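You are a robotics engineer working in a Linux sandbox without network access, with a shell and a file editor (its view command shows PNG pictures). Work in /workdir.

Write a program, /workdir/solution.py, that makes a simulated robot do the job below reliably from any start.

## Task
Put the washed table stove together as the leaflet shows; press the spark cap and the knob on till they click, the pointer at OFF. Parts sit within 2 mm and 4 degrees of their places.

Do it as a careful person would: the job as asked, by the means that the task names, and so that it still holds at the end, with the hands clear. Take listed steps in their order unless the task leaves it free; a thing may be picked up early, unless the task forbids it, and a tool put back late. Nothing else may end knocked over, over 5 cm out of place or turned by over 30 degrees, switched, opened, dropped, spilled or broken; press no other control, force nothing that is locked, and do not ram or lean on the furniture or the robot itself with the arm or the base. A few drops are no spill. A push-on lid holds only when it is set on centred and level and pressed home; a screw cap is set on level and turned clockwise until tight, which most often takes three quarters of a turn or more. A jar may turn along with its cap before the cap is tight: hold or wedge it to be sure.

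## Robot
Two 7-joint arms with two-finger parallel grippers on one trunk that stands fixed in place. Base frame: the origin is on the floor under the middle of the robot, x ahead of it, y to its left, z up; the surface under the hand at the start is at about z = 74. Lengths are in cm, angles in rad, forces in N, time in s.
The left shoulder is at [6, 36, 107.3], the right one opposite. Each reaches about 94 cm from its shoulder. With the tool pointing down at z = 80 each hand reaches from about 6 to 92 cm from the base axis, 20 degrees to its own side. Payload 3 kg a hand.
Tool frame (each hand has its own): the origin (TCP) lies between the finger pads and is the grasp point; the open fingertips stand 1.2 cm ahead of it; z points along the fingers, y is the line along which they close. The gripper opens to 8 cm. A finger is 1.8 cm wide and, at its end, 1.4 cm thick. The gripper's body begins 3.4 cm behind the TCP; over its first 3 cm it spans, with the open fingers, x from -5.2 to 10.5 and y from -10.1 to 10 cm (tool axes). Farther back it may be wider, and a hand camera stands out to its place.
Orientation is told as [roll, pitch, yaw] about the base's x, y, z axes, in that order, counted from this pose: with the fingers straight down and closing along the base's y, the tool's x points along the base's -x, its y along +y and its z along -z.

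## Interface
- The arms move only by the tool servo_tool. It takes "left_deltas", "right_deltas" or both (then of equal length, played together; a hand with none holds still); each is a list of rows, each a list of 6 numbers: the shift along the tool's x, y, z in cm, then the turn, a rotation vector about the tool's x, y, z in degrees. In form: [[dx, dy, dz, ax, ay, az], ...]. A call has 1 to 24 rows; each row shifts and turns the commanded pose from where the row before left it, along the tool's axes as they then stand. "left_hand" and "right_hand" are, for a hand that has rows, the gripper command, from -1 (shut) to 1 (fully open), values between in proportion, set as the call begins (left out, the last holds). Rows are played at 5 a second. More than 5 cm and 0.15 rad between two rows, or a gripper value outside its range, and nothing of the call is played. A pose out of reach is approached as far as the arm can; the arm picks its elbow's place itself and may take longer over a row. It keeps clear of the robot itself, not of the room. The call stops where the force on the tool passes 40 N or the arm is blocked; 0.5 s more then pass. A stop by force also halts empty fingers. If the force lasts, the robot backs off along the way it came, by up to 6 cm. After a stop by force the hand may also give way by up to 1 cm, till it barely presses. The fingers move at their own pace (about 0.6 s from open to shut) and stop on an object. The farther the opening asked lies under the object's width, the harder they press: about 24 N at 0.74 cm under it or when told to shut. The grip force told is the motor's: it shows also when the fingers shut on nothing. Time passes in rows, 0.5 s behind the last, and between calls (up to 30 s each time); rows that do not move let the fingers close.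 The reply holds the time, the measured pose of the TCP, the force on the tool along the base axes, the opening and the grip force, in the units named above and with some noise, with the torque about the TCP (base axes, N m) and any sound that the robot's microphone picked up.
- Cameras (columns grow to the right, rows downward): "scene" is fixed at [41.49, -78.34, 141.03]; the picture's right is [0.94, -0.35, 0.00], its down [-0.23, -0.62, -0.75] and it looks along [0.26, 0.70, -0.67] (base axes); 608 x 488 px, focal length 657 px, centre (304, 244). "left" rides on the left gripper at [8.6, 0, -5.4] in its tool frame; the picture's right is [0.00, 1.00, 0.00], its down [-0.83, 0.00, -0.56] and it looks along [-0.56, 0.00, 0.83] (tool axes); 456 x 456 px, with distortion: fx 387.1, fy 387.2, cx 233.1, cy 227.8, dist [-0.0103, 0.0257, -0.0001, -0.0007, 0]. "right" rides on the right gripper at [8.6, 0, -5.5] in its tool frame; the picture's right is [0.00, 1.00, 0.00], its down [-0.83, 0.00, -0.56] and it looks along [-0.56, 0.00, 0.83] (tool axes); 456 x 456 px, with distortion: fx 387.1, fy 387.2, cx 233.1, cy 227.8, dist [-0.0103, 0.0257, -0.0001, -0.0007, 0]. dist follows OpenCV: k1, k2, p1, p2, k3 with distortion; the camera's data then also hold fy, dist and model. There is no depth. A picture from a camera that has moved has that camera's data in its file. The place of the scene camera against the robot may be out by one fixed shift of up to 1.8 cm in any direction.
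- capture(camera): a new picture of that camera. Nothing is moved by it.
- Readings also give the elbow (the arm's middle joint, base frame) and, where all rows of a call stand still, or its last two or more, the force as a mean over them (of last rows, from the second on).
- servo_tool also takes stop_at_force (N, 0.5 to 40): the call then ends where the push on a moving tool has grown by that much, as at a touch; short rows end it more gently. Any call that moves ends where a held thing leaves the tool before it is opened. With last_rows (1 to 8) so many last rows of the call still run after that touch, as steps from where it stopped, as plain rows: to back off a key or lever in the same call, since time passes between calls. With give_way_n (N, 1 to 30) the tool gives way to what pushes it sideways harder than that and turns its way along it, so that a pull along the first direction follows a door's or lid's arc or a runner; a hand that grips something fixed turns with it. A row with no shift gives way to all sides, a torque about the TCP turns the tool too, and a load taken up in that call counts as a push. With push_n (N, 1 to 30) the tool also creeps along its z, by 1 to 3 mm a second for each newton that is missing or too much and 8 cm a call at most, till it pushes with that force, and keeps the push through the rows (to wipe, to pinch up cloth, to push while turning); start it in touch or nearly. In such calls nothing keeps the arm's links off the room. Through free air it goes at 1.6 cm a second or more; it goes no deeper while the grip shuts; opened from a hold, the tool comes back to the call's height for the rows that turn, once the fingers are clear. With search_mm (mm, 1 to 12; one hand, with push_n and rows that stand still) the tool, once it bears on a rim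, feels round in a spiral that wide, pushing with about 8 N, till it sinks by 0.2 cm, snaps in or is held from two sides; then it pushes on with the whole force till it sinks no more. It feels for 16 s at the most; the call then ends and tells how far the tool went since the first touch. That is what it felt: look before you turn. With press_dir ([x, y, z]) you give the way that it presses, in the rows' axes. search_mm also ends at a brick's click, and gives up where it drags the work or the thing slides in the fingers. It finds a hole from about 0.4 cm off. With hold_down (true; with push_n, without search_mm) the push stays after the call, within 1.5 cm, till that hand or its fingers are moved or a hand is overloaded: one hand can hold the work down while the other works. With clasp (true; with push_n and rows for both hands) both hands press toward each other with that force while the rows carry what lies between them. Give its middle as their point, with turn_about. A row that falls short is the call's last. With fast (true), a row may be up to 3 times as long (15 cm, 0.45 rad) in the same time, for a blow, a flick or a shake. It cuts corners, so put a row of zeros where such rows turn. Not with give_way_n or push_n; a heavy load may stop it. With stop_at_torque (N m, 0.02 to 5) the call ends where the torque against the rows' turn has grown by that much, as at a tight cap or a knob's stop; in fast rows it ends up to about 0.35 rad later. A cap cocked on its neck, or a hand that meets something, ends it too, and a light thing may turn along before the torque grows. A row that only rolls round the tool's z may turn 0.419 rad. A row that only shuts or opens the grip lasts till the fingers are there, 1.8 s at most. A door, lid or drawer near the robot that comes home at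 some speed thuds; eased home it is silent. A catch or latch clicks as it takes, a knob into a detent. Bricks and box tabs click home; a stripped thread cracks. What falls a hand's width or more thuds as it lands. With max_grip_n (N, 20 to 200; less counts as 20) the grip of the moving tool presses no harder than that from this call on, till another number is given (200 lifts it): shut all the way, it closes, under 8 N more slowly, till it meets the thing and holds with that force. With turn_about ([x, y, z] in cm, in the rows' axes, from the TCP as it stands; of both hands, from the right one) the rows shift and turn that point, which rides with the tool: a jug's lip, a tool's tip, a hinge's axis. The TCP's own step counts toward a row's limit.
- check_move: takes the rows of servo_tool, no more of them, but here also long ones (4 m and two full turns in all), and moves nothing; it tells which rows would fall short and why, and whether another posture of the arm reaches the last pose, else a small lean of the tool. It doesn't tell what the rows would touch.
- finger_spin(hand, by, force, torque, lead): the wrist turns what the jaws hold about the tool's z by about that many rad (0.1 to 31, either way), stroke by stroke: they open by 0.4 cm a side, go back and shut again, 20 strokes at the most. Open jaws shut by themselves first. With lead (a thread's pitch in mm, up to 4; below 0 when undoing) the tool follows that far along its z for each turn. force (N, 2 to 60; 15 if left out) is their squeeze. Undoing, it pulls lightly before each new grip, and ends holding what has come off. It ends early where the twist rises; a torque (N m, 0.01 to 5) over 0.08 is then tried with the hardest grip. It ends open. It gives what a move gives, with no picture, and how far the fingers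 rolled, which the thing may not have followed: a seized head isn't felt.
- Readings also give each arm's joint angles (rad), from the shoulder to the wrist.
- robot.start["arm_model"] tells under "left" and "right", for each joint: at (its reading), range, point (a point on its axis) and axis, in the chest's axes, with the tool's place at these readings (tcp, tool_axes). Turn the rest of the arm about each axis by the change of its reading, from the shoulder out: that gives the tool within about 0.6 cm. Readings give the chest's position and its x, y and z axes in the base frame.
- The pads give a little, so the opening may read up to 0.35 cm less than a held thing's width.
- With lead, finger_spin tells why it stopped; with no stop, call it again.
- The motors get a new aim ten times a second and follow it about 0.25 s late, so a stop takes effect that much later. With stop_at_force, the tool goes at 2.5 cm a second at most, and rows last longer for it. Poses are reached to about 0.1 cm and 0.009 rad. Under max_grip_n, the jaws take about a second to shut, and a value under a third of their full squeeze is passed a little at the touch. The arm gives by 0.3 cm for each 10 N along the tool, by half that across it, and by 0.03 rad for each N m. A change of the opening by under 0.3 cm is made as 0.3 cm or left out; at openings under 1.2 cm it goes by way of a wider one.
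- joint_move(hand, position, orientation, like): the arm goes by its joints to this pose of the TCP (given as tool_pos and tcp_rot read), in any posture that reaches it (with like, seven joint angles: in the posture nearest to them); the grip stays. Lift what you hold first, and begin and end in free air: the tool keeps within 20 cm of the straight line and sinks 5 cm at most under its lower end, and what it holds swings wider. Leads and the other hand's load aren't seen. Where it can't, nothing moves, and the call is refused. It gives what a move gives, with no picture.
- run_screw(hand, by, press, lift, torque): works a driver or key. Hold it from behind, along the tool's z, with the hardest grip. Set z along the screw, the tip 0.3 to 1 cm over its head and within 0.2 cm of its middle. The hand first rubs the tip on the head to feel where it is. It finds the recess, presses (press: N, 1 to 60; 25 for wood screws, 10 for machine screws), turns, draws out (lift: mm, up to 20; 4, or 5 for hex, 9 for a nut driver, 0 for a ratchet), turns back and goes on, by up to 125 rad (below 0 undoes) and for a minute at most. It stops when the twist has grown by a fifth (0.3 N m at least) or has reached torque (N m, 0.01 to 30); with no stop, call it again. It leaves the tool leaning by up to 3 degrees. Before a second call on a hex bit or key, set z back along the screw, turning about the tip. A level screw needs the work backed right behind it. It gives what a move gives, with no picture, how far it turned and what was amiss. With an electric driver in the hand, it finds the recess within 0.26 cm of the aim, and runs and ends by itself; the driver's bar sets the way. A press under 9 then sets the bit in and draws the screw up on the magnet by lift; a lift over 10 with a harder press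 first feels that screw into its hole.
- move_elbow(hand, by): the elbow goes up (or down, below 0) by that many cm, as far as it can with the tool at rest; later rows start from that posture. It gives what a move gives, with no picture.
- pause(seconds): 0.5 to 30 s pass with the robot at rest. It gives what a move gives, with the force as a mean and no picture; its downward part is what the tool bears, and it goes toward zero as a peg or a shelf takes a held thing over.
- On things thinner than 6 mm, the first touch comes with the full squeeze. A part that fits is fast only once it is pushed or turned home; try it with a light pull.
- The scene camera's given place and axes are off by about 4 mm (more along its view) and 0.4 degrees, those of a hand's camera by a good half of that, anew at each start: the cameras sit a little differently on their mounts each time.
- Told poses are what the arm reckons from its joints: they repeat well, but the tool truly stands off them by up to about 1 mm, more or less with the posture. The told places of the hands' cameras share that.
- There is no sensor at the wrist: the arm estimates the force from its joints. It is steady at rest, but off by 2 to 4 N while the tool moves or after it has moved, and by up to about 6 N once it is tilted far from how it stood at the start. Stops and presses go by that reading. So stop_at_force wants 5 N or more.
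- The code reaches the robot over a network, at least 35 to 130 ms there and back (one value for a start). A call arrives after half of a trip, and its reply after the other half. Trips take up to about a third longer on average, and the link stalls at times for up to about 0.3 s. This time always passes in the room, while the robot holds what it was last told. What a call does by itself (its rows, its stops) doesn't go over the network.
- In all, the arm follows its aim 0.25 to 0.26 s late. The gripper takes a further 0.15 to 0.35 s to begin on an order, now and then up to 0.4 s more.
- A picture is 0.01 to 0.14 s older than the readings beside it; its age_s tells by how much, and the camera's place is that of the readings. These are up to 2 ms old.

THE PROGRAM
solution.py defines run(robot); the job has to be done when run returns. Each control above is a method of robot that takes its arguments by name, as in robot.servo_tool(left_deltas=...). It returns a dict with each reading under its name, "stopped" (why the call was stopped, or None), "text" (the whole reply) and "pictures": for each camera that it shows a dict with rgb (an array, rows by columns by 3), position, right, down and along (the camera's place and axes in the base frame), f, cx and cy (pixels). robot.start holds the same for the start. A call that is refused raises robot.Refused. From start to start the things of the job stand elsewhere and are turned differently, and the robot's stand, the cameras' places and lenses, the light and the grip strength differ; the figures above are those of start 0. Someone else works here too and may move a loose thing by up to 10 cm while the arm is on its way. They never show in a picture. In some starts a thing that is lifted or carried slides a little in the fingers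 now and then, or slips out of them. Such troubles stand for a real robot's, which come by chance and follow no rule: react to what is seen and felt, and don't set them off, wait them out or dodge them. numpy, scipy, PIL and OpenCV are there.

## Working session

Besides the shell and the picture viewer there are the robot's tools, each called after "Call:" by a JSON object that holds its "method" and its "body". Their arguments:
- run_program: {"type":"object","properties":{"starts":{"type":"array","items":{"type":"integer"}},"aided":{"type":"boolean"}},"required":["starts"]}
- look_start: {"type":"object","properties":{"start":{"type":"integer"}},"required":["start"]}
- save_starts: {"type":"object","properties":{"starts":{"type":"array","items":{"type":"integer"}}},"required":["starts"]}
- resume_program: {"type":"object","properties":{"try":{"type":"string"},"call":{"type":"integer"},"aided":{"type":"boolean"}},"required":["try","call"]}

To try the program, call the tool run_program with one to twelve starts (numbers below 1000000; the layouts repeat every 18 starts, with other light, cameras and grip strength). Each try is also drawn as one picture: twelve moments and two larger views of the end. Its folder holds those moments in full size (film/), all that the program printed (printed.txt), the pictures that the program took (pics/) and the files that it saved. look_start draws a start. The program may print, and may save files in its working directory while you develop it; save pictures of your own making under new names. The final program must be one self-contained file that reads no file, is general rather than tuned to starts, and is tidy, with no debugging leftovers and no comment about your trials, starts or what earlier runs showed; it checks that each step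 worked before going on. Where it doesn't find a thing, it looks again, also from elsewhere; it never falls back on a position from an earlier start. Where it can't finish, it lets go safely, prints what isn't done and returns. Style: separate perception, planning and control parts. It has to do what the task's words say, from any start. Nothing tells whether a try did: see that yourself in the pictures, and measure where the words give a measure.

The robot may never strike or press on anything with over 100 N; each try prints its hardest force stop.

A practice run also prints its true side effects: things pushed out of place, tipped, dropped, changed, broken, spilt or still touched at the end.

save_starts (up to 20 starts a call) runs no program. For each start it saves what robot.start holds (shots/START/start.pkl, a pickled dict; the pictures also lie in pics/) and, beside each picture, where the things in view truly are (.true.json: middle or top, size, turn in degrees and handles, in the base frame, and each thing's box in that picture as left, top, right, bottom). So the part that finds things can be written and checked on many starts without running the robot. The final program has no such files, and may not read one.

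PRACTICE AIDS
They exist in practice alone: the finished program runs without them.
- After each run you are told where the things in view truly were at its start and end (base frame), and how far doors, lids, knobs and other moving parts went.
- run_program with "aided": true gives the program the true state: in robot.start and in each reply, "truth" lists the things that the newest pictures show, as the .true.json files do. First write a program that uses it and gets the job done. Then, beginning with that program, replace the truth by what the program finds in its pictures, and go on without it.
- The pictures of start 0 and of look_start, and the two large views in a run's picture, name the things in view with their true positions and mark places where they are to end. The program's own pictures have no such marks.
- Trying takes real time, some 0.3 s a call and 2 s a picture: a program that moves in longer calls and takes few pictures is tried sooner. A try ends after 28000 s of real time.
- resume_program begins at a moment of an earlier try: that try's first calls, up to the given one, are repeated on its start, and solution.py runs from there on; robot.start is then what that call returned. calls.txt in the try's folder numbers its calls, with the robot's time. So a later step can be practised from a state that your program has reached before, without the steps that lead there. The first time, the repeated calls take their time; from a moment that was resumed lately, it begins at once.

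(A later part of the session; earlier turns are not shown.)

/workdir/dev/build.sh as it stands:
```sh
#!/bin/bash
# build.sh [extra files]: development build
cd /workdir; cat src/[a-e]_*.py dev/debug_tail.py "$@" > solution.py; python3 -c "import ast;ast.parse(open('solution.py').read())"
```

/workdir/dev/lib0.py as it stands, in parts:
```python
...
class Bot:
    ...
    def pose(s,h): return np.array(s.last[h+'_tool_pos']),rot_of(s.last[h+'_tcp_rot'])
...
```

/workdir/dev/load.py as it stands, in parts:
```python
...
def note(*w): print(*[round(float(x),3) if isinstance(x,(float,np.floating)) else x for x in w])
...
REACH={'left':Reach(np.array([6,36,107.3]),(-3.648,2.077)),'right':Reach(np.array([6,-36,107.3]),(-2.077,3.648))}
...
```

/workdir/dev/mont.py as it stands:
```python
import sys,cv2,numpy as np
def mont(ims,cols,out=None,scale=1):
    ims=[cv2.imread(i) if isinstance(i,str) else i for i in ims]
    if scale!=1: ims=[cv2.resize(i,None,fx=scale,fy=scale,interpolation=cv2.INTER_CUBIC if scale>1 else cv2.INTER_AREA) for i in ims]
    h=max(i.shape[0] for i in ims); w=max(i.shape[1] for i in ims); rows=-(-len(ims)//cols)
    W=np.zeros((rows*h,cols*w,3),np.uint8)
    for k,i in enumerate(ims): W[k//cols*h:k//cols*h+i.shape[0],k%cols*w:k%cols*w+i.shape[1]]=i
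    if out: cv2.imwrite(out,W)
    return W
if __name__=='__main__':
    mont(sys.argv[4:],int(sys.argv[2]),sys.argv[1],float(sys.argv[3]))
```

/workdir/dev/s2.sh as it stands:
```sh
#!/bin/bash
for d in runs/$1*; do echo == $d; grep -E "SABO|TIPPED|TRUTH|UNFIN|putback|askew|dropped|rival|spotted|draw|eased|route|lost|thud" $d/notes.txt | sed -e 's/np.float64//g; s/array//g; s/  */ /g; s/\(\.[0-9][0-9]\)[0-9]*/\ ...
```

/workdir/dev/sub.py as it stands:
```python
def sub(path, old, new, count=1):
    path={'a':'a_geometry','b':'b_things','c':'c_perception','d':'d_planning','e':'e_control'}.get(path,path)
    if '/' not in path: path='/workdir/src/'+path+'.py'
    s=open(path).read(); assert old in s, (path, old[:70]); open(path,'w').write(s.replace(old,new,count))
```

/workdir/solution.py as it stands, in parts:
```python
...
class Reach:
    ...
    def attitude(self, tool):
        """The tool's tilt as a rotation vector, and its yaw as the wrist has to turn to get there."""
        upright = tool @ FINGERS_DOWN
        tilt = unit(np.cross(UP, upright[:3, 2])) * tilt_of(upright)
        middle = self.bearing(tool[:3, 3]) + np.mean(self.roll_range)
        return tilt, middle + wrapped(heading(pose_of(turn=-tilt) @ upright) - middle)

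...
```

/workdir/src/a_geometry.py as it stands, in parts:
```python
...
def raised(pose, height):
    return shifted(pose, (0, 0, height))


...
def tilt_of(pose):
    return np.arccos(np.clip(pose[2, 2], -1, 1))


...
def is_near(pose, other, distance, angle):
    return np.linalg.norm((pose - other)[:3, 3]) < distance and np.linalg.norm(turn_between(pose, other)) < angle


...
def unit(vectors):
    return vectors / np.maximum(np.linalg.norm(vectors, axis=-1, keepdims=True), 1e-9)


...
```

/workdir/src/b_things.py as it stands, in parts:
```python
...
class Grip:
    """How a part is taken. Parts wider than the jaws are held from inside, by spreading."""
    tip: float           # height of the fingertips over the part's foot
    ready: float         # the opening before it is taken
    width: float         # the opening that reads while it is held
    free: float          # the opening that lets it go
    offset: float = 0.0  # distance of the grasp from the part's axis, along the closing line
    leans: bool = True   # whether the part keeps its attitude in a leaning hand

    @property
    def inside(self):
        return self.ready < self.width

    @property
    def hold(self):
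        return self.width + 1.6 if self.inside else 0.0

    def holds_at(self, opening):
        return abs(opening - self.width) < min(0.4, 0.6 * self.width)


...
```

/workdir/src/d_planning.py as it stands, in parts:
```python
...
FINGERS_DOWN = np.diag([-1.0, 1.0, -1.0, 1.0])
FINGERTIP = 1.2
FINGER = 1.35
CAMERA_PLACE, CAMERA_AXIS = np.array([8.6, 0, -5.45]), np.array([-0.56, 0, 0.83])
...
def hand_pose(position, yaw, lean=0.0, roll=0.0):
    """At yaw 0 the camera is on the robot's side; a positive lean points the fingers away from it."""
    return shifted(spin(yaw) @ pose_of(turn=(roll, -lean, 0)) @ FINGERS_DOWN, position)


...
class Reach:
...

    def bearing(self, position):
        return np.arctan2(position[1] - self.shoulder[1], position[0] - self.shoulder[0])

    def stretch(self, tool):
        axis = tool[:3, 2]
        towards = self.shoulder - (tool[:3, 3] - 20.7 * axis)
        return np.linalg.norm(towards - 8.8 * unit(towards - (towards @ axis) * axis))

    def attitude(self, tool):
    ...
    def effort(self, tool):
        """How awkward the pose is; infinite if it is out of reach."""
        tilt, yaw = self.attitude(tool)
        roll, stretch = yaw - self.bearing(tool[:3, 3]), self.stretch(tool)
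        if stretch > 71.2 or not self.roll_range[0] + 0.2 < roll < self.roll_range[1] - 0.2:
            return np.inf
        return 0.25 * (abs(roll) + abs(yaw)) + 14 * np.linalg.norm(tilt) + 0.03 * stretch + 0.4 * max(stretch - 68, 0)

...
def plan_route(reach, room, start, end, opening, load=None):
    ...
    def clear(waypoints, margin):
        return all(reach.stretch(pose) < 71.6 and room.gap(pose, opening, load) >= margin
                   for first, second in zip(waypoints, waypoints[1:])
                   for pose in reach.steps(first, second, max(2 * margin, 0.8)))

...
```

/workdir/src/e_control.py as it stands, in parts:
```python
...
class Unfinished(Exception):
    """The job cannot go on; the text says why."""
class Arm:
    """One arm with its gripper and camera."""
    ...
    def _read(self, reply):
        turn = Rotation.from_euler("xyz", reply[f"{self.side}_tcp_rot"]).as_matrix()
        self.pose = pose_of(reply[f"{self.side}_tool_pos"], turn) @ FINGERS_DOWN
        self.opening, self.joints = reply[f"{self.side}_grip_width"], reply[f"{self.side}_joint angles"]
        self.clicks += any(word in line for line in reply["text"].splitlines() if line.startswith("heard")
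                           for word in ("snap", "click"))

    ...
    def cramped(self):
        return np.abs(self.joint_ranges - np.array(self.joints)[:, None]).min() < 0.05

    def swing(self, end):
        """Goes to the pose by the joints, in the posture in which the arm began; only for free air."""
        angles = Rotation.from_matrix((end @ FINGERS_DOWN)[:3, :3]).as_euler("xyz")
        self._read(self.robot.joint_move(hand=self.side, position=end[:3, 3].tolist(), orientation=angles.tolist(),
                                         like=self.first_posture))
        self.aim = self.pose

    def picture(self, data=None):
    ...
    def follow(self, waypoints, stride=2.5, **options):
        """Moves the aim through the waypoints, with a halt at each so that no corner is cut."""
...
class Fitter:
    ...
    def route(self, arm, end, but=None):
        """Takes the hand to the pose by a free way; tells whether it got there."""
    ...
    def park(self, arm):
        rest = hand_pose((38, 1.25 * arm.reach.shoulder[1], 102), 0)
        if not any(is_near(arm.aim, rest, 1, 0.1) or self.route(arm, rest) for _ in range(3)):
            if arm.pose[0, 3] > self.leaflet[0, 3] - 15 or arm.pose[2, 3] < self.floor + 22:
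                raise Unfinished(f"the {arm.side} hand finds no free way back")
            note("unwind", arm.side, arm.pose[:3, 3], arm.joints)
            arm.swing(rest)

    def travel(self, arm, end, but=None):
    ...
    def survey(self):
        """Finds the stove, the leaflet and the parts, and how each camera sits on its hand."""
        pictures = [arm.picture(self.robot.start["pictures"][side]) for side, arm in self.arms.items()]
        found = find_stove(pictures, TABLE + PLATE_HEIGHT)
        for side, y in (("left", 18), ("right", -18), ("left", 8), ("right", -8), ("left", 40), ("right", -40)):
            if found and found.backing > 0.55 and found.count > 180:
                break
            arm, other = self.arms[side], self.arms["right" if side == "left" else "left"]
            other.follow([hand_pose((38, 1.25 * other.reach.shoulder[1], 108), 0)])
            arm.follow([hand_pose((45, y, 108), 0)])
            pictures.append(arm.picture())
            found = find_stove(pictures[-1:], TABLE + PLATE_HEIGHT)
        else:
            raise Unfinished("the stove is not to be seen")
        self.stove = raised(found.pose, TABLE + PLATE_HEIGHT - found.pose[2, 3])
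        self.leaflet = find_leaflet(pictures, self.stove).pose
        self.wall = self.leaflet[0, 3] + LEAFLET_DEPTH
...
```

Call:
{"method": "run_program", "body": {"starts": [72,77,82,85], "aided": true}}

```text
start 72: the program ran to its end; ended at 241 s after 133 calls; force stops 0; side effects: ts centre is still touched; picture: runs/028_start72/film.png
truly, at the start (base frame, cm): blue spill dish middle [73.0, -25.1, 74.7], turned -96.0 degrees; burner body middle [57.6, -26.2, 75.4], turned -134.0 degrees; small brass crown middle [66.2, 13.8, 75.0], turned -85.0 degrees; small flame disc middle [60.0, 11.3, 74.6], turned 5.0 degrees; large brass crown middle [60.5, -39.5, 74.7], turned 108.0 degrees; black flame ring middle [58.9, 28.3, 74.5], turned -32.0 degrees; pan support middle [80.3, 24.2, 77.0], turned 87.0 degrees; chrome bezel middle [77.0, -38.7, 74.3], turned -82.0 degrees; stove knob middle [83.7, -39.5, 75.1], turned 98.0 degrees; red spark cap middle [52.5, 1.2, 74.8], turned 92.0 degrees; table stove middle [68.5, -4.0, 77.5], turned -90.0 degrees; steel katori bowl middle [47.8, -58.5, 75.4], turned 90.0 degrees; coconut cham-cham middle [61.8, -62.3, 75.5], turned -180.0 degrees; press handle middle [59.8, 44.3, 74.8], turned -180.0 degrees
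truly, at the end (base frame, cm): blue spill dish middle [71.0, -4.1, 79.7], turned -96.0 degrees; burner body middle [71.0, -4.0, 80.5], turned -119.0 degrees; small brass crown middle [71.0, -4.0, 82.0], turned 20.0 degrees; small flame disc middle [44.6, 19.5, 101.9], turned 25.0 degrees; large brass crown middle [60.5, -39.5, 74.7], turned 108.0 degrees; black flame ring middle [58.9, 28.3, 74.5], turned -32.0 degrees; pan support middle [80.3, 24.2, 77.0], turned 87.0 degrees; chrome bezel middle [77.0, -38.7, 74.3], turned -82.0 degrees; stove knob middle [83.7, -39.5, 75.1], turned 98.0 degrees; red spark cap middle [52.5, 1.2, 74.8], turned 92.0 degrees; steel katori bowl middle [47.8, -58.5, 75.4], turned 90.0 degrees; steel katori bowl middle [47.8, -69.5, 75.4], turned 90.0 degrees; steel noodle bowl middle [46.8, 45.3, 75.4], turned -90.0 degrees; coconut cham-cham middle [61.8, -62.3, 75.5], turned -180.0 degrees; press handle middle [59.8, 44.3, 74.8], turned -180.0 degrees; sweets plate middle [61.8, -65.0, 74.8], turned 90.0 degrees
Stopped: it found no way there; nothing moved
Stopped: it found no way there; nothing moved
Not done: flame disc (not fitted); large crown (not fitted); flame ring (not fitted); pan support (not fitted); bezel (not fitted); spark cap (not fitted); knob (not fitted)

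start 77: the program ran to its end; ended at 658 s after 350 calls; force stops 0; side effects: none; picture: runs/028_start77/film.png
truly, at the start (base frame, cm): blue spill dish middle [62.7, -10.3, 74.7], turned -89.0 degrees; burner body middle [47.8, -10.9, 75.4], turned -17.0 degrees; small brass crown middle [52.1, 31.5, 75.0], turned 126.0 degrees; small flame disc middle [46.0, 31.4, 74.6], turned 101.0 degrees; large brass crown middle [47.5, -24.4, 74.7], turned -124.0 degrees; black flame ring middle [47.5, 41.9, 74.5], turned -173.0 degrees; pan support middle [70.3, 38.2, 77.0], turned -95.0 degrees; chrome bezel middle [58.7, -23.5, 74.3], turned -109.0 degrees; stove knob middle [71.4, -22.2, 75.1], turned -74.0 degrees; red spark cap middle [58.4, 43.4, 74.8], turned -33.0 degrees; table stove middle [58.5, 11.0, 77.5], turned -90.0 degrees; coconut cham-cham middle [51.8, -47.2, 75.5], turned -180.0 degrees; steel katori bowl middle [37.8, -43.5, 75.4], turned 90.0 degrees; stove leaflet middle [80.3, 4.7, 88.7], turned -88.0 degrees; sweets plate middle [51.8, -50.0, 74.8], turned 90.0 degrees; coconut cham-cham middle [51.8, -52.7, 75.5], turned -180.0 degrees
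truly, at the end (base frame, cm): blue spill dish middle [60.9, 11.0, 79.7], turned -87.0 degrees; burner body middle [61.0, 11.1, 80.5], turned -17.0 degrees; small brass crown middle [61.1, 11.0, 82.0], turned 170.0 degrees; small flame disc middle [61.0, 10.9, 83.0], turned 117.0 degrees; large brass crown middle [61.0, 11.1, 81.4], turned -93.0 degrees; black flame ring middle [61.0, 11.1, 82.1], turned 171.0 degrees; pan support middle [61.0, 11.1, 82.0], turned -180.0 degrees; chrome bezel middle [49.1, 5.8, 79.3], turned -67.0 degrees; stove knob middle [49.2, 5.8, 80.9], turned -90.0 degrees; red spark cap middle [49.0, 16.8, 80.1], turned -79.0 degrees; steel katori bowl middle [37.8, -43.5, 75.4], turned 90.0 degrees; steel katori bowl middle [37.8, -54.5, 75.4], turned 90.0 degrees; table stove middle [58.5, 11.0, 77.5], turned -90.0 degrees; coconut cham-cham middle [51.8, -47.2, 75.5], turned -180.0 degrees; coconut cham-cham middle [51.8, -52.7, 75.5], turned -180.0 degrees; sweets plate middle [51.8, -50.0, 74.8], turned 90.0 degrees
The stove is put together.

start 82: the program ran to its end; ended at 241 s after 132 calls; force stops 0; side effects: ts centre is still touched; picture: runs/028_start82/film.png
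truly, at the start (base frame, cm): blue spill dish middle [64.9, -8.9, 74.7], turned -90.0 degrees; burner body middle [44.1, -7.4, 75.4], turned 47.0 degrees; small brass crown middle [45.7, 31.9, 75.0], turned 83.0 degrees; small flame disc middle [43.1, 38.4, 74.6], turned -156.0 degrees; large brass crown middle [49.7, -22.2, 74.7], turned 31.0 degrees; black flame ring middle [53.1, 47.5, 74.5], turned -10.0 degrees; pan support middle [60.5, 32.2, 77.0], turned 2.0 degrees; chrome bezel middle [64.3, -24.6, 74.3], turned -91.0 degrees; stove knob middle [71.4, -24.6, 75.1], turned 47.0 degrees; red spark cap middle [49.1, 39.1, 74.8], turned -85.0 degrees; table stove middle [58.5, 11.0, 77.5], turned -90.0 degrees; stove leaflet middle [81.4, 5.2, 88.7], turned -89.0 degrees; press handle middle [49.8, 59.3, 74.8], turned -180.0 degrees
truly, at the end (base frame, cm): small flame disc middle [42.6, 38.4, 102.0], turned -165.0 degrees; large brass crown middle [49.7, -22.2, 74.7], turned 31.0 degrees; black flame ring middle [53.1, 47.5, 74.5], turned -10.0 degrees; pan support middle [60.5, 32.2, 77.0], turned 2.0 degrees; chrome bezel middle [64.3, -24.6, 74.3], turned -91.0 degrees; stove knob middle [71.4, -24.6, 75.1], turned 47.0 degrees; red spark cap middle [49.1, 39.1, 74.8], turned -85.0 degrees; steel katori bowl middle [37.8, -43.5, 75.4], turned 90.0 degrees; steel katori bowl middle [37.8, -54.5, 75.4], turned 90.0 degrees; coconut cham-cham middle [51.8, -47.3, 75.5], turned -180.0 degrees; coconut cham-cham middle [51.8, -52.8, 75.5], turned -180.0 degrees; sweets plate middle [51.8, -50.0, 74.8], turned 90.0 degrees; press handle middle [49.8, 59.3, 74.8], turned -180.0 degrees; steel noodle bowl middle [36.8, 60.3, 75.4], turned -90.0 degrees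; dough roll middle [26.3, 60.3, 76.4], turned -90.0 degrees; dough saucer middle [26.3, 60.3, 74.6], turned 90.0 degrees
Stopped: it found no way there; nothing moved
Stopped: it found no way there; nothing moved
Not done: flame disc (not fitted); large crown (not fitted); flame ring (not fitted); pan support (not fitted); bezel (not fitted); spark cap (not fitted); knob (not fitted)

start 85: the program ran to its end; ended at 261 s after 142 calls; force stops 0; side effects: none; picture: runs/028_start85/film.png
truly, at the start (base frame, cm): blue spill dish middle [65.1, -12.1, 74.7], turned -91.0 degrees; burner body middle [44.1, -9.7, 75.4], turned 116.0 degrees; small brass crown middle [47.6, 34.6, 75.0], turned -90.0 degrees; small flame disc middle [50.4, 28.8, 74.6], turned -146.0 degrees; large brass crown middle [48.2, -22.6, 74.7], turned -167.0 degrees; black flame ring middle [50.5, 49.0, 74.5], turned 24.0 degrees; pan support middle [69.8, 39.2, 77.0], turned 34.0 degrees; chrome bezel middle [58.6, -24.7, 74.3], turned -91.0 degrees; stove knob middle [80.1, -22.7, 75.1], turned -133.0 degrees; red spark cap middle [47.7, 39.7, 74.8], turned -69.0 degrees; table stove middle [58.5, 11.0, 77.5], turned -90.0 degrees; stove leaflet middle [80.7, 4.0, 88.7], turned -92.0 degrees; press handle middle [49.8, 59.3, 74.8], turned -180.0 degrees
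truly, at the end (base frame, cm): blue spill dish middle [61.1, 11.1, 79.7], turned -92.0 degrees; burner body middle [61.0, 11.0, 80.5], turned 147.0 degrees; small brass crown middle [61.0, 11.0, 82.0], turned -45.0 degrees; small flame disc middle [45.1, 34.0, 74.6], turned 117.0 degrees; large brass crown middle [48.2, -22.6, 74.7], turned -167.0 degrees; black flame ring middle [50.5, 49.0, 74.5], turned 24.0 degrees; pan support middle [69.8, 39.2, 77.0], turned 34.0 degrees; chrome bezel middle [58.6, -24.7, 74.3], turned -91.0 degrees; stove knob middle [80.1, -22.7, 75.1], turned -133.0 degrees; red spark cap middle [47.7, 39.7, 74.8], turned -69.0 degrees; steel katori bowl middle [37.8, -43.5, 75.4], turned 90.0 degrees; steel katori bowl middle [37.8, -54.5, 75.4], turned 90.0 degrees; coconut cham-cham middle [51.8, -47.2, 75.5], turned -180.0 degrees; coconut cham-cham middle [51.8, -52.7, 75.5], turned -180.0 degrees; steel noodle bowl middle [36.8, 60.3, 75.4], turned -90.0 degrees; sweets plate middle [51.8, -50.0, 74.8], turned 90.0 degrees
Stopped: the left hand finds no free way back
Not done: flame disc (not fitted); large crown (not fitted); flame ring (not fitted); pan support (not fitted); bezel (not fitted); spark cap (not fitted); knob (not fitted)
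```

```bash
cd /workdir && bash dev/s2.sh 028 200 26
```

```text
== runs/028_start72
[87s c43 p16] spotted spark cap [52.48 1.17 74.88] True
[191s c102 p28] SABOTAGE flame disc ('left', (([-0.45, -0.26, 0. ]), (-1.04)))
[215s c113 p29] route failed left True [ 57.39 -16.95 86.23] [ 56.59 -26.17 83.21]
[219s c116 p29] route failed left True [ 56.71 -16.33 93.38] [ 38. 45. 102.]
[223s c119 p29] route failed left True [ 55.92 -15.92 97.25] [ 38. 45. 102.]
[231s c122 p29] route failed left True [ 44. 26.3 100.56] [ 38. 45. 102.]
[234s c124 p29] route failed left True [ 46.4 16.75 100.74] [ 57.57 -26.16 80.22]
[236s c126 p29] route failed left True [ 45.99 16.93 101.82] [ 38. 45. 102.]
[238s c128 p29] route failed left True [ 45.4 18.08 102.19] [ 38. 45. 102.]
[240s c130 p29] route failed left True [ 44.79 19.29 102.46] [ 38. 45. 102.]
== runs/028_start77
[181s c98 p27] SABOTAGE flame disc ('left', (([-0.13, -0.50, 0. ]), (-0.26)))
[189s c101 p27] route failed left True [46.04 31.53 82.62] [46.01 31.6 79.52]
[199s c108 p30] dropped flame disc [46.06 31.53 74.73] 0.00:0.82 [46.06 31.53 74.73] 0.00:0.82 [46.06 31.53 74.73 ] 0.00:0.82 4
[203s c110 p31] spotted flame ring [47.67 41.97 74.68 ] True
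[205s c112 p32] spotted spark cap [58.64 43.54 74.92 ] True
[205s c112 p32] TIPPED flame disc [46.06 31.53 74.73] 0.0 [{'name': 'small flame disc', 'centre': [46.0, 31.4, 74.6], 'size': [3.8, 3.8, 1.2], 'yaw': 101.0, 'tilt': 0, 'foot_top_z': [74.0, 75.2]}]
[346s c189 p44] eased flame disc [-0.10 -0.11 -0. ] [-0.03 -0.19 -0.01]
[385s c214 p49] SABOTAGE bezel ('right', (([ 0. , -0.52, 0. ]), (-2.22e-16)))
[423s c228 p50] putback bezel [ 58.81 -24.86 78.75] (([ 1.35, -0. , 0. ]), (-1.57)) [-0.03 0.01 -0.03]
[438s c236 p52] dropped bezel [ 58.80 -26.54 74.43] 3.14:0.68 [ 58.80 -26.54 74.43] 3.14:0.68 [ 58.80 -26.54 74.43] 3.14:0.67 10
[438s c236 p52] TIPPED bezel [ 58.80 -26.54 74.43] 3.14 [{'name': 'chrome bezel', 'centre': [58.7, -23.4, 79.2], 'size': [5.2, 5.2, 0.7], 'yaw': -174.0, 'tilt': 107, 'foot_top_z': [75.9, 82.5]}]
[468s c249 p53] putback bezel [ 58.76 -27.91 78.75] (([ 1.35, -0. , 0. ]), (-1.57)) [-0.01 0.00 0.01]
[484s c257 p55] dropped bezel [ 58.97 -30.05 74.43] 0.00:0.66 [ 58.97 -30.05 74.43] 0.00:0.66 [ 58.97 -30.05 74.43] 0.00:0.65 8
== runs/028_start82
[186s c98 p27] SABOTAGE flame disc ('left', (([ 0. , -0.52, 0. ]), (1.11e-16)))
[213s c110 p28] putback flame disc [42.49 37.52 78.62] (([ 1.16, -0.67, 0. ]), (-2.09)) [-0.07 -0.04 3.66]
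[216s c112 p28] route failed left True [43.71 34.94 86.83] [64.03 -9.39 83.12]
[220s c115 p28] route failed left True [42.83 35.46 91.07] [ 38. 44.97 102. ]
[224s c118 p28] route failed left True [42.1 35.95 95.22] [ 38. 44.97 102. ]
[227s c121 p28] route failed left True [41.66 36.44 97.47] [ 38. 44.97 102. ]
[233s c123 p28] route failed left True [42.96 38.19 98.23] [43.08 38.43 80.22]
[235s c125 p28] route failed left True [ 42.97 38.05 100.27] [ 38. 44.97 102. ]
[238s c127 p28] route failed left True [ 42.91 37.96 101.9 ] [ 38. 44.97 102. ]
[240s c129 p28] route failed left True [ 42.63 38.08 102.5 ] [ 38. 44.97 102. ]
== runs/028_start85
[192s c105 p29] SABOTAGE flame disc ('left', (([-0.36, -0.36, 0. ]), (-0.78)))
[213s c116 p30] route failed left True [53.43 18.8 91.22] [43.21 -9.93 83.16]
[229s c121 p30] putback flame disc [46.74 34.45 78.66] (([ 0.34, -1.30, 0. ]), (-2.87)) [-0.04 -0.00 -0.01]
[243s c126 p30] route failed left True [44.02 33.08 91.67] [43.28 32.64 91.78]
[245s c128 p30] route failed left True [43.66 33.24 92.49] [ 38. 44.99 102. ]
[247s c130 p30] route failed left True [43.38 33.29 93.37] [ 38. 44.99 102. ]
[249s c132 p30] route failed left True [42.99 33.42 94.17] [ 38. 44.99 102. ]
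[250s c134 p30] route failed left True [42.68 33.52 94.96] [ 48.61 13.72 105.12]
[252s c136 p30] route failed left True [42.37 33.64 95.8 ] [ 38. 44.99 102. ]
[254s c138 p30] route failed left True [42.21 33.74 96.28] [ 38. 44.99 102. ]
[256s c140 p30] route failed left True [42.03 33.82 96.73] [ 38. 44.99 102. ]
```

```bash
cd /workdir/dev && cat > z5.py <<'E'
from load import *
st=pickle.load(open('/workdir/shots/0/start.pkl','rb')); print(np.array(st['arm_model']['left']['range']).T); print(np.array(st['arm_model']['left']['axis'])); print(np.array(st['arm_model']['left']['point']))
for run,a,b in (('028_start72',108,124),('028_start82',104,116),('028_start85',112,132),('028_start77',99,102),('028_start77',222,234)):
    print(run)
    for e in pickle.load(open(f'/workdir/runs/{run}/log.pkl','rb')):
        if a<=e['call']<=b:
            t,y=REACH[e['side']].attitude(e['pose']); print(e['call'],e['side'],e['pose'][:3,3].round(0),t[:2],round(y,2),np.array(e['joints']))
E
python3 z5.py; grep -l check_move ../runs/*/solution.py 2>/dev/null | head -3; grep -h -m2 -A3 "check_move" ../runs/0*/calls.txt | head
```

```text
[[-2.86 -1.73 -2.86  0.1  -2.86 -0.58 -3.65]
 [ 2.86  1.73  2.86  3.04  2.86  3.12  2.08]]
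[[ 0.    0.   -1.  ]
 [ 0.38  0.93  0.  ]
 [ 0.06 -0.03 -1.  ]
 [ 0.45  0.89  0.01]
 [-0.78  0.39  0.49]
 [ 0.45  0.89 -0.  ]
 [ 0.    0.    1.  ]]
[[ 6.   36.    0.  ]
 [ 6.   36.    0.  ]
 [ 3.96 36.83 31.52]
 [11.3  33.1  32.1 ]
 [44.75 16.21 20.3 ]
 [44.75 16.21 20.3 ]
 [52.61 12.25  9.61]]
028_start72
108 left [60. 11. 77.] [-0.45 -0.26] -1.05 [-0.13  0.75  0.62  2.15  0.93 -0.07 -1.71]
109 left [60. 11. 76.] [-0.45 -0.26] -1.05 [-0.14  0.79  0.64  2.13  0.92 -0.09 -1.72]
110 left [60. 11. 76.] [-0.45 -0.26] -1.05 [-0.14  0.79  0.64  2.13  0.92 -0.09 -1.72]
111 left [60. 11. 78.] [-0.45 -0.26] -1.05 [-0.12  0.7   0.61  2.17  0.92 -0.04 -1.67]
112 left [ 57. -17.  86.] [-0.12 -1.09] -2.64 [ 1.43  1.27 -0.58  1.14  2.18 -0.57 -3.65]
113 left [ 57. -17.  86.] [-0.12 -1.09] -2.64 [ 1.44  1.26 -0.59  1.16  2.18 -0.56 -3.63]
114 left [ 56. -17.  89.] [-0.12 -1.09] -2.64 [ 1.47  1.18 -0.59  1.23  2.16 -0.57 -3.65]
115 left [ 56. -17.  92.] [-0.13 -1.1 ] -2.64 [ 1.48  1.1  -0.59  1.29  2.13 -0.57 -3.65]
116 left [ 57. -16.  93.] [-0.11 -1.1 ] -2.59 [ 1.47  1.08 -0.59  1.29  2.13 -0.58 -3.63]
117 left [ 56. -16.  96.] [-0.13 -1.1 ] -2.6 [ 1.51  1.   -0.6   1.38  2.1  -0.57 -3.62]
118 left [ 56. -16.  96.] [-0.13 -1.1 ] -2.6 [ 1.51  1.   -0.6   1.38  2.1  -0.57 -3.62]
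119 left [ 56. -16.  97.] [-0.11 -1.12] -2.54 [ 1.53  1.01 -0.65  1.35  2.18 -0.57 -3.64]
120 left [ 55. -16.  99.] [-0.13 -1.12] -2.54 [ 1.57  0.95 -0.67  1.41  2.15 -0.56 -3.62]
121 left [ 44.  26. 101.] [-0.05 -0.37] -0.82 [ 0.89 -0.14 -0.51  2.35  2.85 -0.57 -3.37]
122 left [ 44.  26. 101.] [-0.05 -0.37] -0.8 [ 0.89 -0.14 -0.52  2.35  2.86 -0.57 -3.37]
123 left [ 44.  26. 101.] [-0.05 -0.37] -0.8 [ 0.89 -0.15 -0.52  2.35  2.85 -0.58 -3.37]
124 left [ 46.  17. 101.] [-0.11 -0.38] -0.8 [ 2.44 -0.06 -1.87  2.18  2.83 -0.58 -3.16]
028_start82
104 left [43. 38. 77.] [ 0.   -0.52] 0.01 [ 1.37  0.77 -1.04  2.71  2.52  0.61 -1.88]
105 left [43. 38. 76.] [ 0.   -0.52] 0.01 [ 1.35  0.81 -1.    2.7   2.55  0.63 -1.89]
106 left [43. 38. 76.] [ 0.   -0.52] 0.01 [ 1.35  0.81 -1.    2.7   2.55  0.63 -1.89]
107 left [43. 38. 78.] [ 0.   -0.52] 0.01 [ 1.41  0.73 -1.09  2.73  2.48  0.58 -1.88]
108 left [43. 38. 83.] [ 0.98 -0.66] -1.76 [ 1.52  1.11 -0.65  2.51  2.01 -0.5  -2.69]
109 left [43. 38. 83.] [ 1.16 -0.68] -2.1 [ 1.59  1.34 -0.74  2.32  2.47 -0.57 -3.47]
110 left [42. 37. 82.] [ 1.17 -0.68] -2.1 [ 1.58  1.36 -0.72  2.3   2.47 -0.57 -3.45]
111 left [42. 37. 87.] [ 1.16 -0.68] -2.1 [ 1.62  1.25 -0.8   2.39  2.43 -0.57 -3.5 ]
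112 left [44. 35. 87.] [ 1.13 -0.71] -2.13 [ 1.67  1.28 -0.85  2.32  2.54 -0.57 -3.65]
113 left [43. 35. 90.] [ 1.12 -0.72] -2.14 [ 1.73  1.2  -0.9   2.41  2.49 -0.57 -3.64]
114 left [43. 35. 91.] [ 1.12 -0.72] -2.14 [ 1.74  1.17 -0.92  2.43  2.47 -0.57 -3.65]
115 left [43. 35. 91.] [ 1.13 -0.7 ] -2.08 [ 1.72  1.17 -0.93  2.42  2.48 -0.58 -3.62]
116 left [42. 36. 93.] [ 1.12 -0.72] -2.1 [ 1.77  1.11 -0.97  2.48  2.44 -0.58 -3.62]
028_start85
112 left [51. 29. 76.] [-0.37 -0.37] -0.78 [-0.85  0.81  0.86  2.65  0.31 -0.42 -1.35]
113 left [50. 29. 76.] [-0.37 -0.37] -0.78 [-0.85  0.81  0.86  2.65  0.31 -0.42 -1.34]
114 left [50. 29. 78.] [-0.37 -0.37] -0.78 [-0.89  0.72  0.92  2.69  0.33 -0.37 -1.3 ]
115 left [49. 20. 85.] [-0.21 -0.57] -1.24 [ 0.31  0.3   0.05  2.81  0.02 -0.57 -0.91]
116 left [53. 19. 91.] [ 0.02 -0.52] -1.66 [ 1.7   0.37 -1.11  2.57  0.97 -0.01 -1.96]
117 left [52. 19. 94.] [ 0.02 -0.52] -1.66 [ 2.03  0.41 -1.46  2.62  0.92  0.1  -1.88]
118 left [47. 34. 94.] [ 0.35 -1.31] -2.88 [ 2.24  0.52 -1.86  2.93 -2.56  0.78  0.22]
119 left [47. 34. 83.] [ 0.35 -1.31] -2.88 [ 1.43  0.61 -0.91  2.82 -2.43  1.07  0.41]
120 left [47. 34. 79.] [ 0.35 -1.3 ] -2.88 [ 1.33  0.76 -0.75  2.75 -2.37  1.1   0.5 ]
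121 left [47. 34. 79.] [ 0.35 -1.3 ] -2.88 [ 1.32  0.78 -0.73  2.74 -2.35  1.11  0.51]
122 left [47. 34. 79.] [ 0.35 -1.3 ] -2.88 [ 1.32  0.78 -0.73  2.74 -2.35  1.11  0.51]
123 left [47. 34. 83.] [ 0.35 -1.3 ] -2.88 [ 1.43  0.6  -0.91  2.82 -2.43  1.07  0.41]
124 left [47. 34. 83.] [ 0.35 -1.31] -2.88 [ 1.43  0.6  -0.91  2.82 -2.43  1.07  0.41]
125 left [45. 34. 92.] [ 0.15 -0.62] -1.28 [ 2.33  0.21 -2.33  2.67 -2.46  0.01  1.21]
126 left [44. 33. 92.] [ 0.03 -0.23] -0.35 [ 1.38  0.41 -1.51  2.44 -2.36 -0.57  2.07]
127 left [44. 33. 92.] [ 0.03 -0.24] -0.35 [ 1.44  0.39 -1.57  2.45 -2.37 -0.57  2.08]
128 left [44. 33. 92.] [ 0.03 -0.24] -0.35 [ 1.45  0.4  -1.59  2.45 -2.38 -0.57  2.08]
129 left [43. 33. 93.] [ 0.03 -0.26] -0.35 [ 1.52  0.39 -1.65  2.46 -2.39 -0.57  2.08]
130 left [43. 33. 93.] [ 0.02 -0.26] -0.36 [ 1.54  0.38 -1.68  2.46 -2.39 -0.57  2.07]
131 left [43. 33. 94.] [ 0.02 -0.27] -0.36 [ 1.61  0.37 -1.75  2.48 -2.4  -0.57  2.07]
132 left [43. 33. 94.] [ 0.02 -0.27] -0.36 [ 1.62  0.38 -1.77  2.48 -2.4  -0.58  2.07]
028_start77
99 left [61. 11. 88.] [0.   0.01] 0.0 [-0.08  0.5   0.53  2.   -0.36  0.74  0.67]
100 left [46. 32. 88.] [-0.14 -0.51] -0.26 [ 0.33  0.07 -0.39  2.96 -0.47 -0.42  0.17]
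101 left [46. 32. 83.] [-0.14 -0.5 ] -0.26 [-0.39  0.33  0.44  2.92  0.01 -0.58 -0.27]
102 left [45. 32. 86.] [-0.14 -0.5 ] -0.26 [-0.47  0.16  0.5   2.98 -0.11 -0.49 -0.14]
028_start77
222 right [ 59. -24.  76.] [ 0.   -0.52] 0.0 [-0.43  0.7   0.55  2.18 -2.15  0.35  2.01]
223 right [ 59. -24.  76.] [-0.   -0.51] -0.0 [-0.43  0.69  0.55  2.18 -2.13  0.36  2.  ]
224 right [ 59. -24.  78.] [-0.   -0.51] -0.0 [-0.5   0.64  0.62  2.22 -2.05  0.36  1.92]
225 right [ 59. -25.  83.] [ 1.23 -0.05] -1.43 [-1.35  1.51  1.18  2.2  -0.27  0.62  1.24]
226 right [ 59. -25.  83.] [1.35 0.  ] -1.57 [-1.32  1.48  1.16  2.15 -0.04  0.71  1.22]
227 right [ 59. -25.  79.] [ 1.35 -0.  ] -1.57 [-1.26  1.49  1.08  2.09  0.01  0.72  1.12]
228 right [ 59. -25.  79.] [1.35 0.  ] -1.57 [-1.26  1.5   1.07  2.08  0.02  0.72  1.11]
229 right [ 59. -25.  79.] [1.35 0.  ] -1.57 [-1.26  1.5   1.07  2.08  0.02  0.72  1.11]
230 right [ 59. -25.  83.] [ 1.35 -0.  ] -1.58 [-1.29  1.43  1.14  2.15  0.05  0.72  1.16]
231 right [ 59. -25.  83.] [1.35 0.  ] -1.57 [-1.3   1.43  1.14  2.15  0.05  0.72  1.16]
232 right [ 57. -26.  92.] [0.38 0.08] -0.09 [-1.28  0.85  1.39  2.28 -0.62  0.84  0.6 ]
233 right [ 56. -27.  92.] [-0.08  0.12] 0.61 [-1.12  0.73  1.4   2.21 -0.86  1.15  0.17]
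```

```bash
cd /workdir/dev && cat > z6.py <<'E'
from load import *
def bend(r,tool):
    axis=tool[:3,2]; towards=r.shoulder-(tool[:3,3]-20.7*axis); w=-(towards-8.8*unit(towards-(towards@axis)*axis)); d=np.linalg.norm(w)
    return np.arccos(axis@w/d)-np.arccos(min((39.3**2+d*d-32.7**2)/(2*39.3*d),1))-0.21
rows=[]
for d in sorted(glob.glob('/workdir/runs/02[1-8]*')):
    if not os.path.exists(d+'/log.pkl'): continue
    L=pickle.load(open(d+'/log.pkl','rb')); first=None; mn=(9,)
    for e in L:
        if e['joints'] is None: continue
        b=bend(REACH[e['side']],e['pose']); t=tilt_of(e['pose']@FINGERS_DOWN); j=e['joints']; rows.append((b,t,*j))
        mn=min(mn,(round(b,2),round(t,2),e['call']))
        if first is None and abs(j[4])>1.9: first=(e['call'],e['side'],round(b,2),round(t,2),np.array(j),'min so far',mn)
    if first or mn[0]<0: print(os.path.basename(d),mn,first)
R=np.array(rows); print('j6-bend',np.percentile(R[:,7]-R[:,0],[0,1,10,50,90,99,100]))
for lo,hi in ((-1,-.3),(-.3,-.15),(-.15,0),(0,.1),(.1,.2),(.2,.4),(.4,3)):
    for name,m in (('upright',R[:,1]<0.05),('leaning',R[:,1]>=0.05)):
        k=m&(R[:,0]>lo)&(R[:,0]<=hi)
        if k.any(): print(lo,hi,name,k.sum(),'|j5|',np.percentile(np.abs(R[k,6]),[50,90,100]),'j6',np.percentile(R[k,7],[0,50,100]))
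E
python3 z6.py; grep -h unwind ../runs/02*/notes.txt | cut -c1-150
```

```text
023_start2 (np.float64(-0.52), np.float64(0.53), 59) (54, 'left', np.float64(-0.36), np.float64(0.52), array([ 1.16,  0.46, -0.35,  2.18,  2.54, -0.04, -2.19]), 'min so far', (np.float64(-0.36), np.float64(0.52), 54))
023_start6 (np.float64(-0.34), np.float64(0.52), 61) None
024_start2 (np.float64(-0.58), np.float64(0.52), 327) None
024_start6 (np.float64(-0.39), np.float64(0.52), 380) (276, 'left', np.float64(-0.32), np.float64(0.52), array([ 0.  ,  0.65,  0.64,  2.24, -1.98,  0.49,  2.08]), 'min so far', (np.float64(-0.32), np.float64(0.52), 276))
026_start4 (np.float64(-0.04), np.float64(0.35), 166) None
028_start72 (np.float64(-0.14), np.float64(0.52), 109) (112, 'left', np.float64(-0.04), np.float64(1.1), array([ 1.43,  1.27, -0.58,  1.14,  2.18, -0.57, -3.65]), 'min so far', (np.float64(-0.14), np.float64(0.52), 109))
028_start77 (np.float64(-0.58), np.float64(0.52), 101) (218, 'right', np.float64(-0.37), np.float64(0.52), array([-0.2 ,  0.55,  0.32,  2.19, -2.08,  0.2 ,  2.07]), 'min so far', (np.float64(-0.58), np.float64(0.52), 101))
028_start82 (np.float64(-0.88), np.float64(0.52), 105) (100, 'left', np.float64(-0.43), np.float64(0.52), array([ 1.89,  0.37, -1.66,  2.8 ,  2.13,  0.25, -1.78]), 'min so far', (np.float64(-0.43), np.float64(0.52), 100))
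028_start85 (np.float64(-1.0), np.float64(1.35), 118) (118, 'left', np.float64(-1.0), np.float64(1.35), array([ 2.24,  0.52, -1.86,  2.93, -2.56,  0.78,  0.22]), 'min so far', (np.float64(-1.0), np.float64(1.35), 118))
j6-bend [-0.98 -0.06 -0.    0.01  0.08  0.48  1.82]
-1 -0.3 leaning 71 |j5| [2.02 2.53 2.56] j6 [-0.58  0.04  1.11]
-0.3 -0.15 leaning 25 |j5| [0.65 1.03 1.95] j6 [-0.36 -0.17  0.53]
-0.15 0 upright 1 |j5| [0.76 0.76 0.76] j6 [0.04 0.04 0.04]
-0.15 0 leaning 46 |j5| [0.95 2.14 2.18] j6 [-0.58 -0.08  0.26]
0 0.1 upright 11 |j5| [0.14 0.65 0.76] j6 [0.04 0.07 0.12]
0 0.1 leaning 22 |j5| [0.97 1.94 2.85] j6 [-0.5   0.11  0.29]
0.1 0.2 upright 90 |j5| [0.2  0.8  1.17] j6 [0.11 0.17 0.44]
0.1 0.2 leaning 35 |j5| [0.56 0.61 2.86] j6 [-0.37  0.16  0.24]
0.2 0.4 upright 599 |j5| [0.14 0.69 1.45] j6 [0.2  0.34 1.02]
0.2 0.4 leaning 228 |j5| [0.4  2.43 2.88] j6 [-0.58  0.33  0.62]
0.4 3 upright 5575 |j5| [0.14 0.49 1.35] j6 [0.4  0.85 1.64]
0.4 3 leaning 654 |j5| [0.27 0.68 2.85] j6 [-0.58  0.88  1.99]
[231s c123 p29] unwind left [ 43.85  26.33 100.84] [0.887, -0.152, -0.517, 2.353, 2.852, -0.576, -3.365]
[241s c131 p29] unwind left [ 44.52  19.29 102.97] [1.061, -0.131, -0.541, 2.272, 2.864, -0.574, -3.164]
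[228s c122 p28] unwind left [41.41 36.55 98.3 ] [1.873, 1.012, -1.122, 2.576, 2.375, -0.581, -3.627]
[241s c130 p28] unwind left [ 42.51  38.06 103.14] [2.875, 0.353, -2.765, 2.519, 2.859, -0.456, -3.011]
[256s c141 p30] unwind left [41.97 33.89 96.92] [1.934, 0.375, -2.107, 2.532, -2.428, -0.571, 2.053]
```

```bash
cd /workdir/dev && cat > p14.py <<'E'
from sub import sub
sub('d','''    def stretch(self, tool):
        axis = tool[:3, 2]
        towards = self.shoulder - (tool[:3, 3] - 20.7 * axis)
        return np.linalg.norm(towards - 8.8 * unit(towards - (towards @ axis) * axis))
''','''    def to_wrist(self, tool):
        axis = tool[:3, 2]
        way = tool[:3, 3] - 20.7 * axis - self.shoulder
        return way - 8.8 * unit(way - (way @ axis) * axis)

    def spans(self, tool, margin):
        """Whether the arm is long enough, and a leaning tool is not so in line with it that the wrist flips over."""
        way = self.to_wrist(tool)
        stretch = np.linalg.norm(way)
        if stretch > UPPER_ARM + FOREARM - 0.4 - 4 * margin:
            return False
        forearm_cone = np.arccos((FOREARM ** 2 + stretch ** 2 - UPPER_ARM ** 2) / (2 * FOREARM * stretch)) + 0.21
        return np.arccos(tool[:3, 2] @ way / stretch) > forearm_cone + margin or -tool[2, 2] > np.cos(0.06)
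''')
sub('d','''FINGERTIP = 1.2
''','''UPPER_ARM, FOREARM = 32.7, 39.3
FINGERTIP = 1.2
''')
sub('d','''self.bearing(tool[:3, 3]), self.stretch(tool)
        if stretch > 71.2 or not self''','''self.bearing(tool[:3, 3]), np.linalg.norm(self.to_wrist(tool))
        if not self.spans(tool, 0.1) or not self''')
sub('d','''reach.stretch(pose) < 71.6 and''','''reach.spans(pose, 0) and''')
sub('e','''        return np.abs(self.joint_ranges - np.array(self.joints)[:, None]).min() < 0.05

    def swing(self, end):
        """Goes to the pose by the joints, in the posture in which the arm began; only for free air."""
        angles = Rotation.from_matrix((end @ FINGERS_DOWN)[:3, :3]).as_euler("xyz")
        self._read(self.robot.joint_move(hand=self.side, position=end[:3, 3].tolist(), orientation=angles.tolist(),
                                         like=self.first_posture))
        self.aim = self.pose
''','''        """Whether a joint is at its limit or the wrist has flipped over."""
        return np.abs(self.joint_ranges - np.array(self.joints)[:, None]).min() < 0.05 or abs(self.joints[4]) > 2.2

    def swing(self, end):
        """Goes to the pose by the joints, into the posture in which the arm began, if it can; only for free air."""
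        angles = Rotation.from_matrix((end @ FINGERS_DOWN)[:3, :3]).as_euler("xyz")
        try:
            self._read(self.robot.joint_move(hand=self.side, position=end[:3, 3].tolist(),
                                             orientation=angles.tolist(), like=self.first_posture))
        except self.robot.Refused:
            return False
        self.aim = self.pose
        return True
''')
sub('e','''        rest = hand_pose((38, 1.25 * arm.reach.shoulder[1], 102), 0)
        if not any(is_near(arm.aim, rest, 1, 0.1) or self.route(arm, rest) for _ in range(3)):
            if arm.pose[0, 3] > self.leaflet[0, 3] - 15 or arm.pose[2, 3] < self.floor + 22:
                raise Unfinished(f"the {arm.side} hand finds no free way back")
            note("unwind", arm.side, arm.pose[:3, 3], arm.joints)
            arm.swing(rest)
''','''        """Takes the hand to its place of rest, and unwinds a cramped arm where there is room for it."""
        rest = arm.reach.rest
        for height in range(0, 24, 3):
            if (is_near(arm.aim, rest, 1, 0.1) or self.route(arm, rest)) and not arm.cramped:
                return
            if arm.pose[0, 3] < self.leaflet[0, 3] - 15 and arm.pose[2, 3] > self.floor + 22:
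                note("unwind", arm.side, arm.pose[:3, 3], arm.joints)
                arm.swing(raised(rest, height))
        if not is_near(arm.aim, rest, 1, 0.1):
            raise Unfinished(f"the {arm.side} hand finds no free way back")
''')
sub('e','''        except self.robot.Refused:
            return False
        self.aim = self.pose
        return True
''','''        except self.robot.Refused:
            return
        self.aim = self.pose
''')
sub('d','''    def bearing(self, position):''','''    @property
    def rest(self):
        return hand_pose((38, 1.25 * self.shoulder[1], 102), 0)

    def bearing(self, position):''')
sub('e','''other.follow([hand_pose((38, 1.25 * other.reach.shoulder[1], 108), 0)])''','''other.follow([raised(other.reach.rest, 6)])''')
E
python3 p14.py; grep -n "stretch" ../src/*.py ../dev/hook*.py | cut -c1-170; cd ..; cat > dev/hook_unwind.py <<'E'


def run(robot):
    arm = Arm(robot, "left"); arm.first_posture = [0.386, -0.07, 0.084, 2.157, 0.007, 1.054, 0.469]
    print(arm.pose[:3, 3], arm.joints)
    for p in [(38, 45, 102), (38, 45, 108), (38, 45, 114), (38, 45, 120), (50, 45, 102), (50, 45, 112), (55, 30, 110), (30, 60, 110)]:
        arm.swing(hand_pose(p, 0)); print(p, arm.pose[:3, 3], arm.joints)
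        if abs(arm.joints[4]) < 2: break
E
bash dev/build.sh dev/hook_unwind.py; sed -n 120,126p runs/028_start72/calls.txt | cut -c1-150
```

```text
../src/d_planning.py:118:        stretch = np.linalg.norm(way)
../src/d_planning.py:119:        if stretch > UPPER_ARM + FOREARM - 0.4 - 4 * margin:
../src/d_planning.py:121:        forearm_cone = np.arccos((FOREARM ** 2 + stretch ** 2 - UPPER_ARM ** 2) / (2 * FOREARM * stretch)) + 0.21
../src/d_planning.py:122:        return np.arccos(tool[:3, 2] @ way / stretch) > forearm_cone + margin or -tool[2, 2] > np.cos(0.06)
../src/d_planning.py:134:        roll, stretch = yaw - self.bearing(tool[:3, 3]), np.linalg.norm(self.to_wrist(tool))
../src/d_planning.py:137:        return 0.25 * (abs(roll) + abs(yaw)) + 14 * np.linalg.norm(tilt) + 0.03 * stretch + 0.4 * max(stretch - 68, 0)
../src/e_control.py:112:        """Comes down onto the target, lined up before the last stretch; tells whether it got there."""
120 224.6 s servo_tool
121 229.8 s servo_tool
122 230.6 s servo_tool
123 231.4 s servo_tool
124 233.7 s servo_tool
125 234.8 s servo_tool
126 236.1 s servo_tool
```

Call:
{"method": "resume_program", "body": {"try": "028_start72", "call": 122, "aided": true}}

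```text
start 72: the program crashed; ended at 231 s after 0 calls; force stops 0; side effects: ts centre is still touched; picture: runs/029_start72/film.png
truly, at the start (base frame, cm): blue spill dish middle [73.0, -25.1, 74.7], turned -96.0 degrees; burner body middle [57.6, -26.2, 75.4], turned -134.0 degrees; small brass crown middle [66.2, 13.8, 75.0], turned -85.0 degrees; small flame disc middle [60.0, 11.3, 74.6], turned 5.0 degrees; large brass crown middle [60.5, -39.5, 74.7], turned 108.0 degrees; black flame ring middle [58.9, 28.3, 74.5], turned -32.0 degrees; pan support middle [80.3, 24.2, 77.0], turned 87.0 degrees; chrome bezel middle [77.0, -38.7, 74.3], turned -82.0 degrees; stove knob middle [83.7, -39.5, 75.1], turned 98.0 degrees; red spark cap middle [52.5, 1.2, 74.8], turned 92.0 degrees; table stove middle [68.5, -4.0, 77.5], turned -90.0 degrees; steel katori bowl middle [47.8, -58.5, 75.4], turned 90.0 degrees; coconut cham-cham middle [61.8, -62.3, 75.5], turned -180.0 degrees; press handle middle [59.8, 44.3, 74.8], turned -180.0 degrees
truly, at the end (base frame, cm): blue spill dish middle [71.0, -4.1, 79.7], turned -96.0 degrees; burner body middle [71.0, -4.0, 80.5], turned -119.0 degrees; small brass crown middle [71.0, -4.0, 82.0], turned 20.0 degrees; small flame disc middle [44.0, 26.7, 99.5], turned 22.0 degrees; large brass crown middle [60.5, -39.5, 74.7], turned 108.0 degrees; black flame ring middle [58.9, 28.3, 74.5], turned -32.0 degrees; pan support middle [80.3, 24.2, 77.0], turned 87.0 degrees; chrome bezel middle [77.0, -38.7, 74.3], turned -82.0 degrees; stove knob middle [83.7, -39.5, 75.1], turned 98.0 degrees; red spark cap middle [52.5, 1.2, 74.8], turned 92.0 degrees; steel katori bowl middle [47.8, -58.5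, 75.4], turned 90.0 degrees; steel noodle bowl middle [46.8, 45.3, 75.4], turned -90.0 degrees; press handle middle [59.8, 44.3, 74.8], turned -180.0 degrees; steel barrel middle [44.8, 54.8, 76.6], turned -90.0 degrees; steel katori bowl middle [47.8, -69.5, 75.4], turned 90.0 degrees; coconut cham-cham middle [61.8, -62.3, 75.5], turned -180.0 degrees
Traceback (most recent call last):
  File "solution.py", line 2000, in run
    arm = Arm(robot, "left"); arm.first_posture = [0.386, -0.07, 0.084, 2.157, 0.007, 1.054, 0.469]
  File "solution.py", line 1355, in __init__
    self.mount = inverse(self.pose) @ camera_pose(start["pictures"][side])
                                                  ~~~~~~~~~~~~~~~~~^^^^^^
KeyError: 'left'
```

```bash
cd /workdir && cat > dev/hook_unwind.py <<'E'


def run(robot):
    like = [0.386, -0.07, 0.084, 2.157, 0.007, 1.054, 0.469]
    for p in [(38, 45, 102), (38, 45, 108), (38, 45, 114), (38, 45, 120), (50, 45, 102), (50, 45, 112), (55, 30, 110), (30, 60, 110)]:
        try:
            r = robot.joint_move(hand="left", position=list(p), orientation=[0, 0, 0], like=like)
            print(p, r["left_tool_pos"], r["left_joint angles"])
            if abs(r["left_joint angles"][4]) < 2: break
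        except robot.Refused as e: print(p, e)
E
bash dev/build.sh dev/hook_unwind.py
```

```text
(no output)
```

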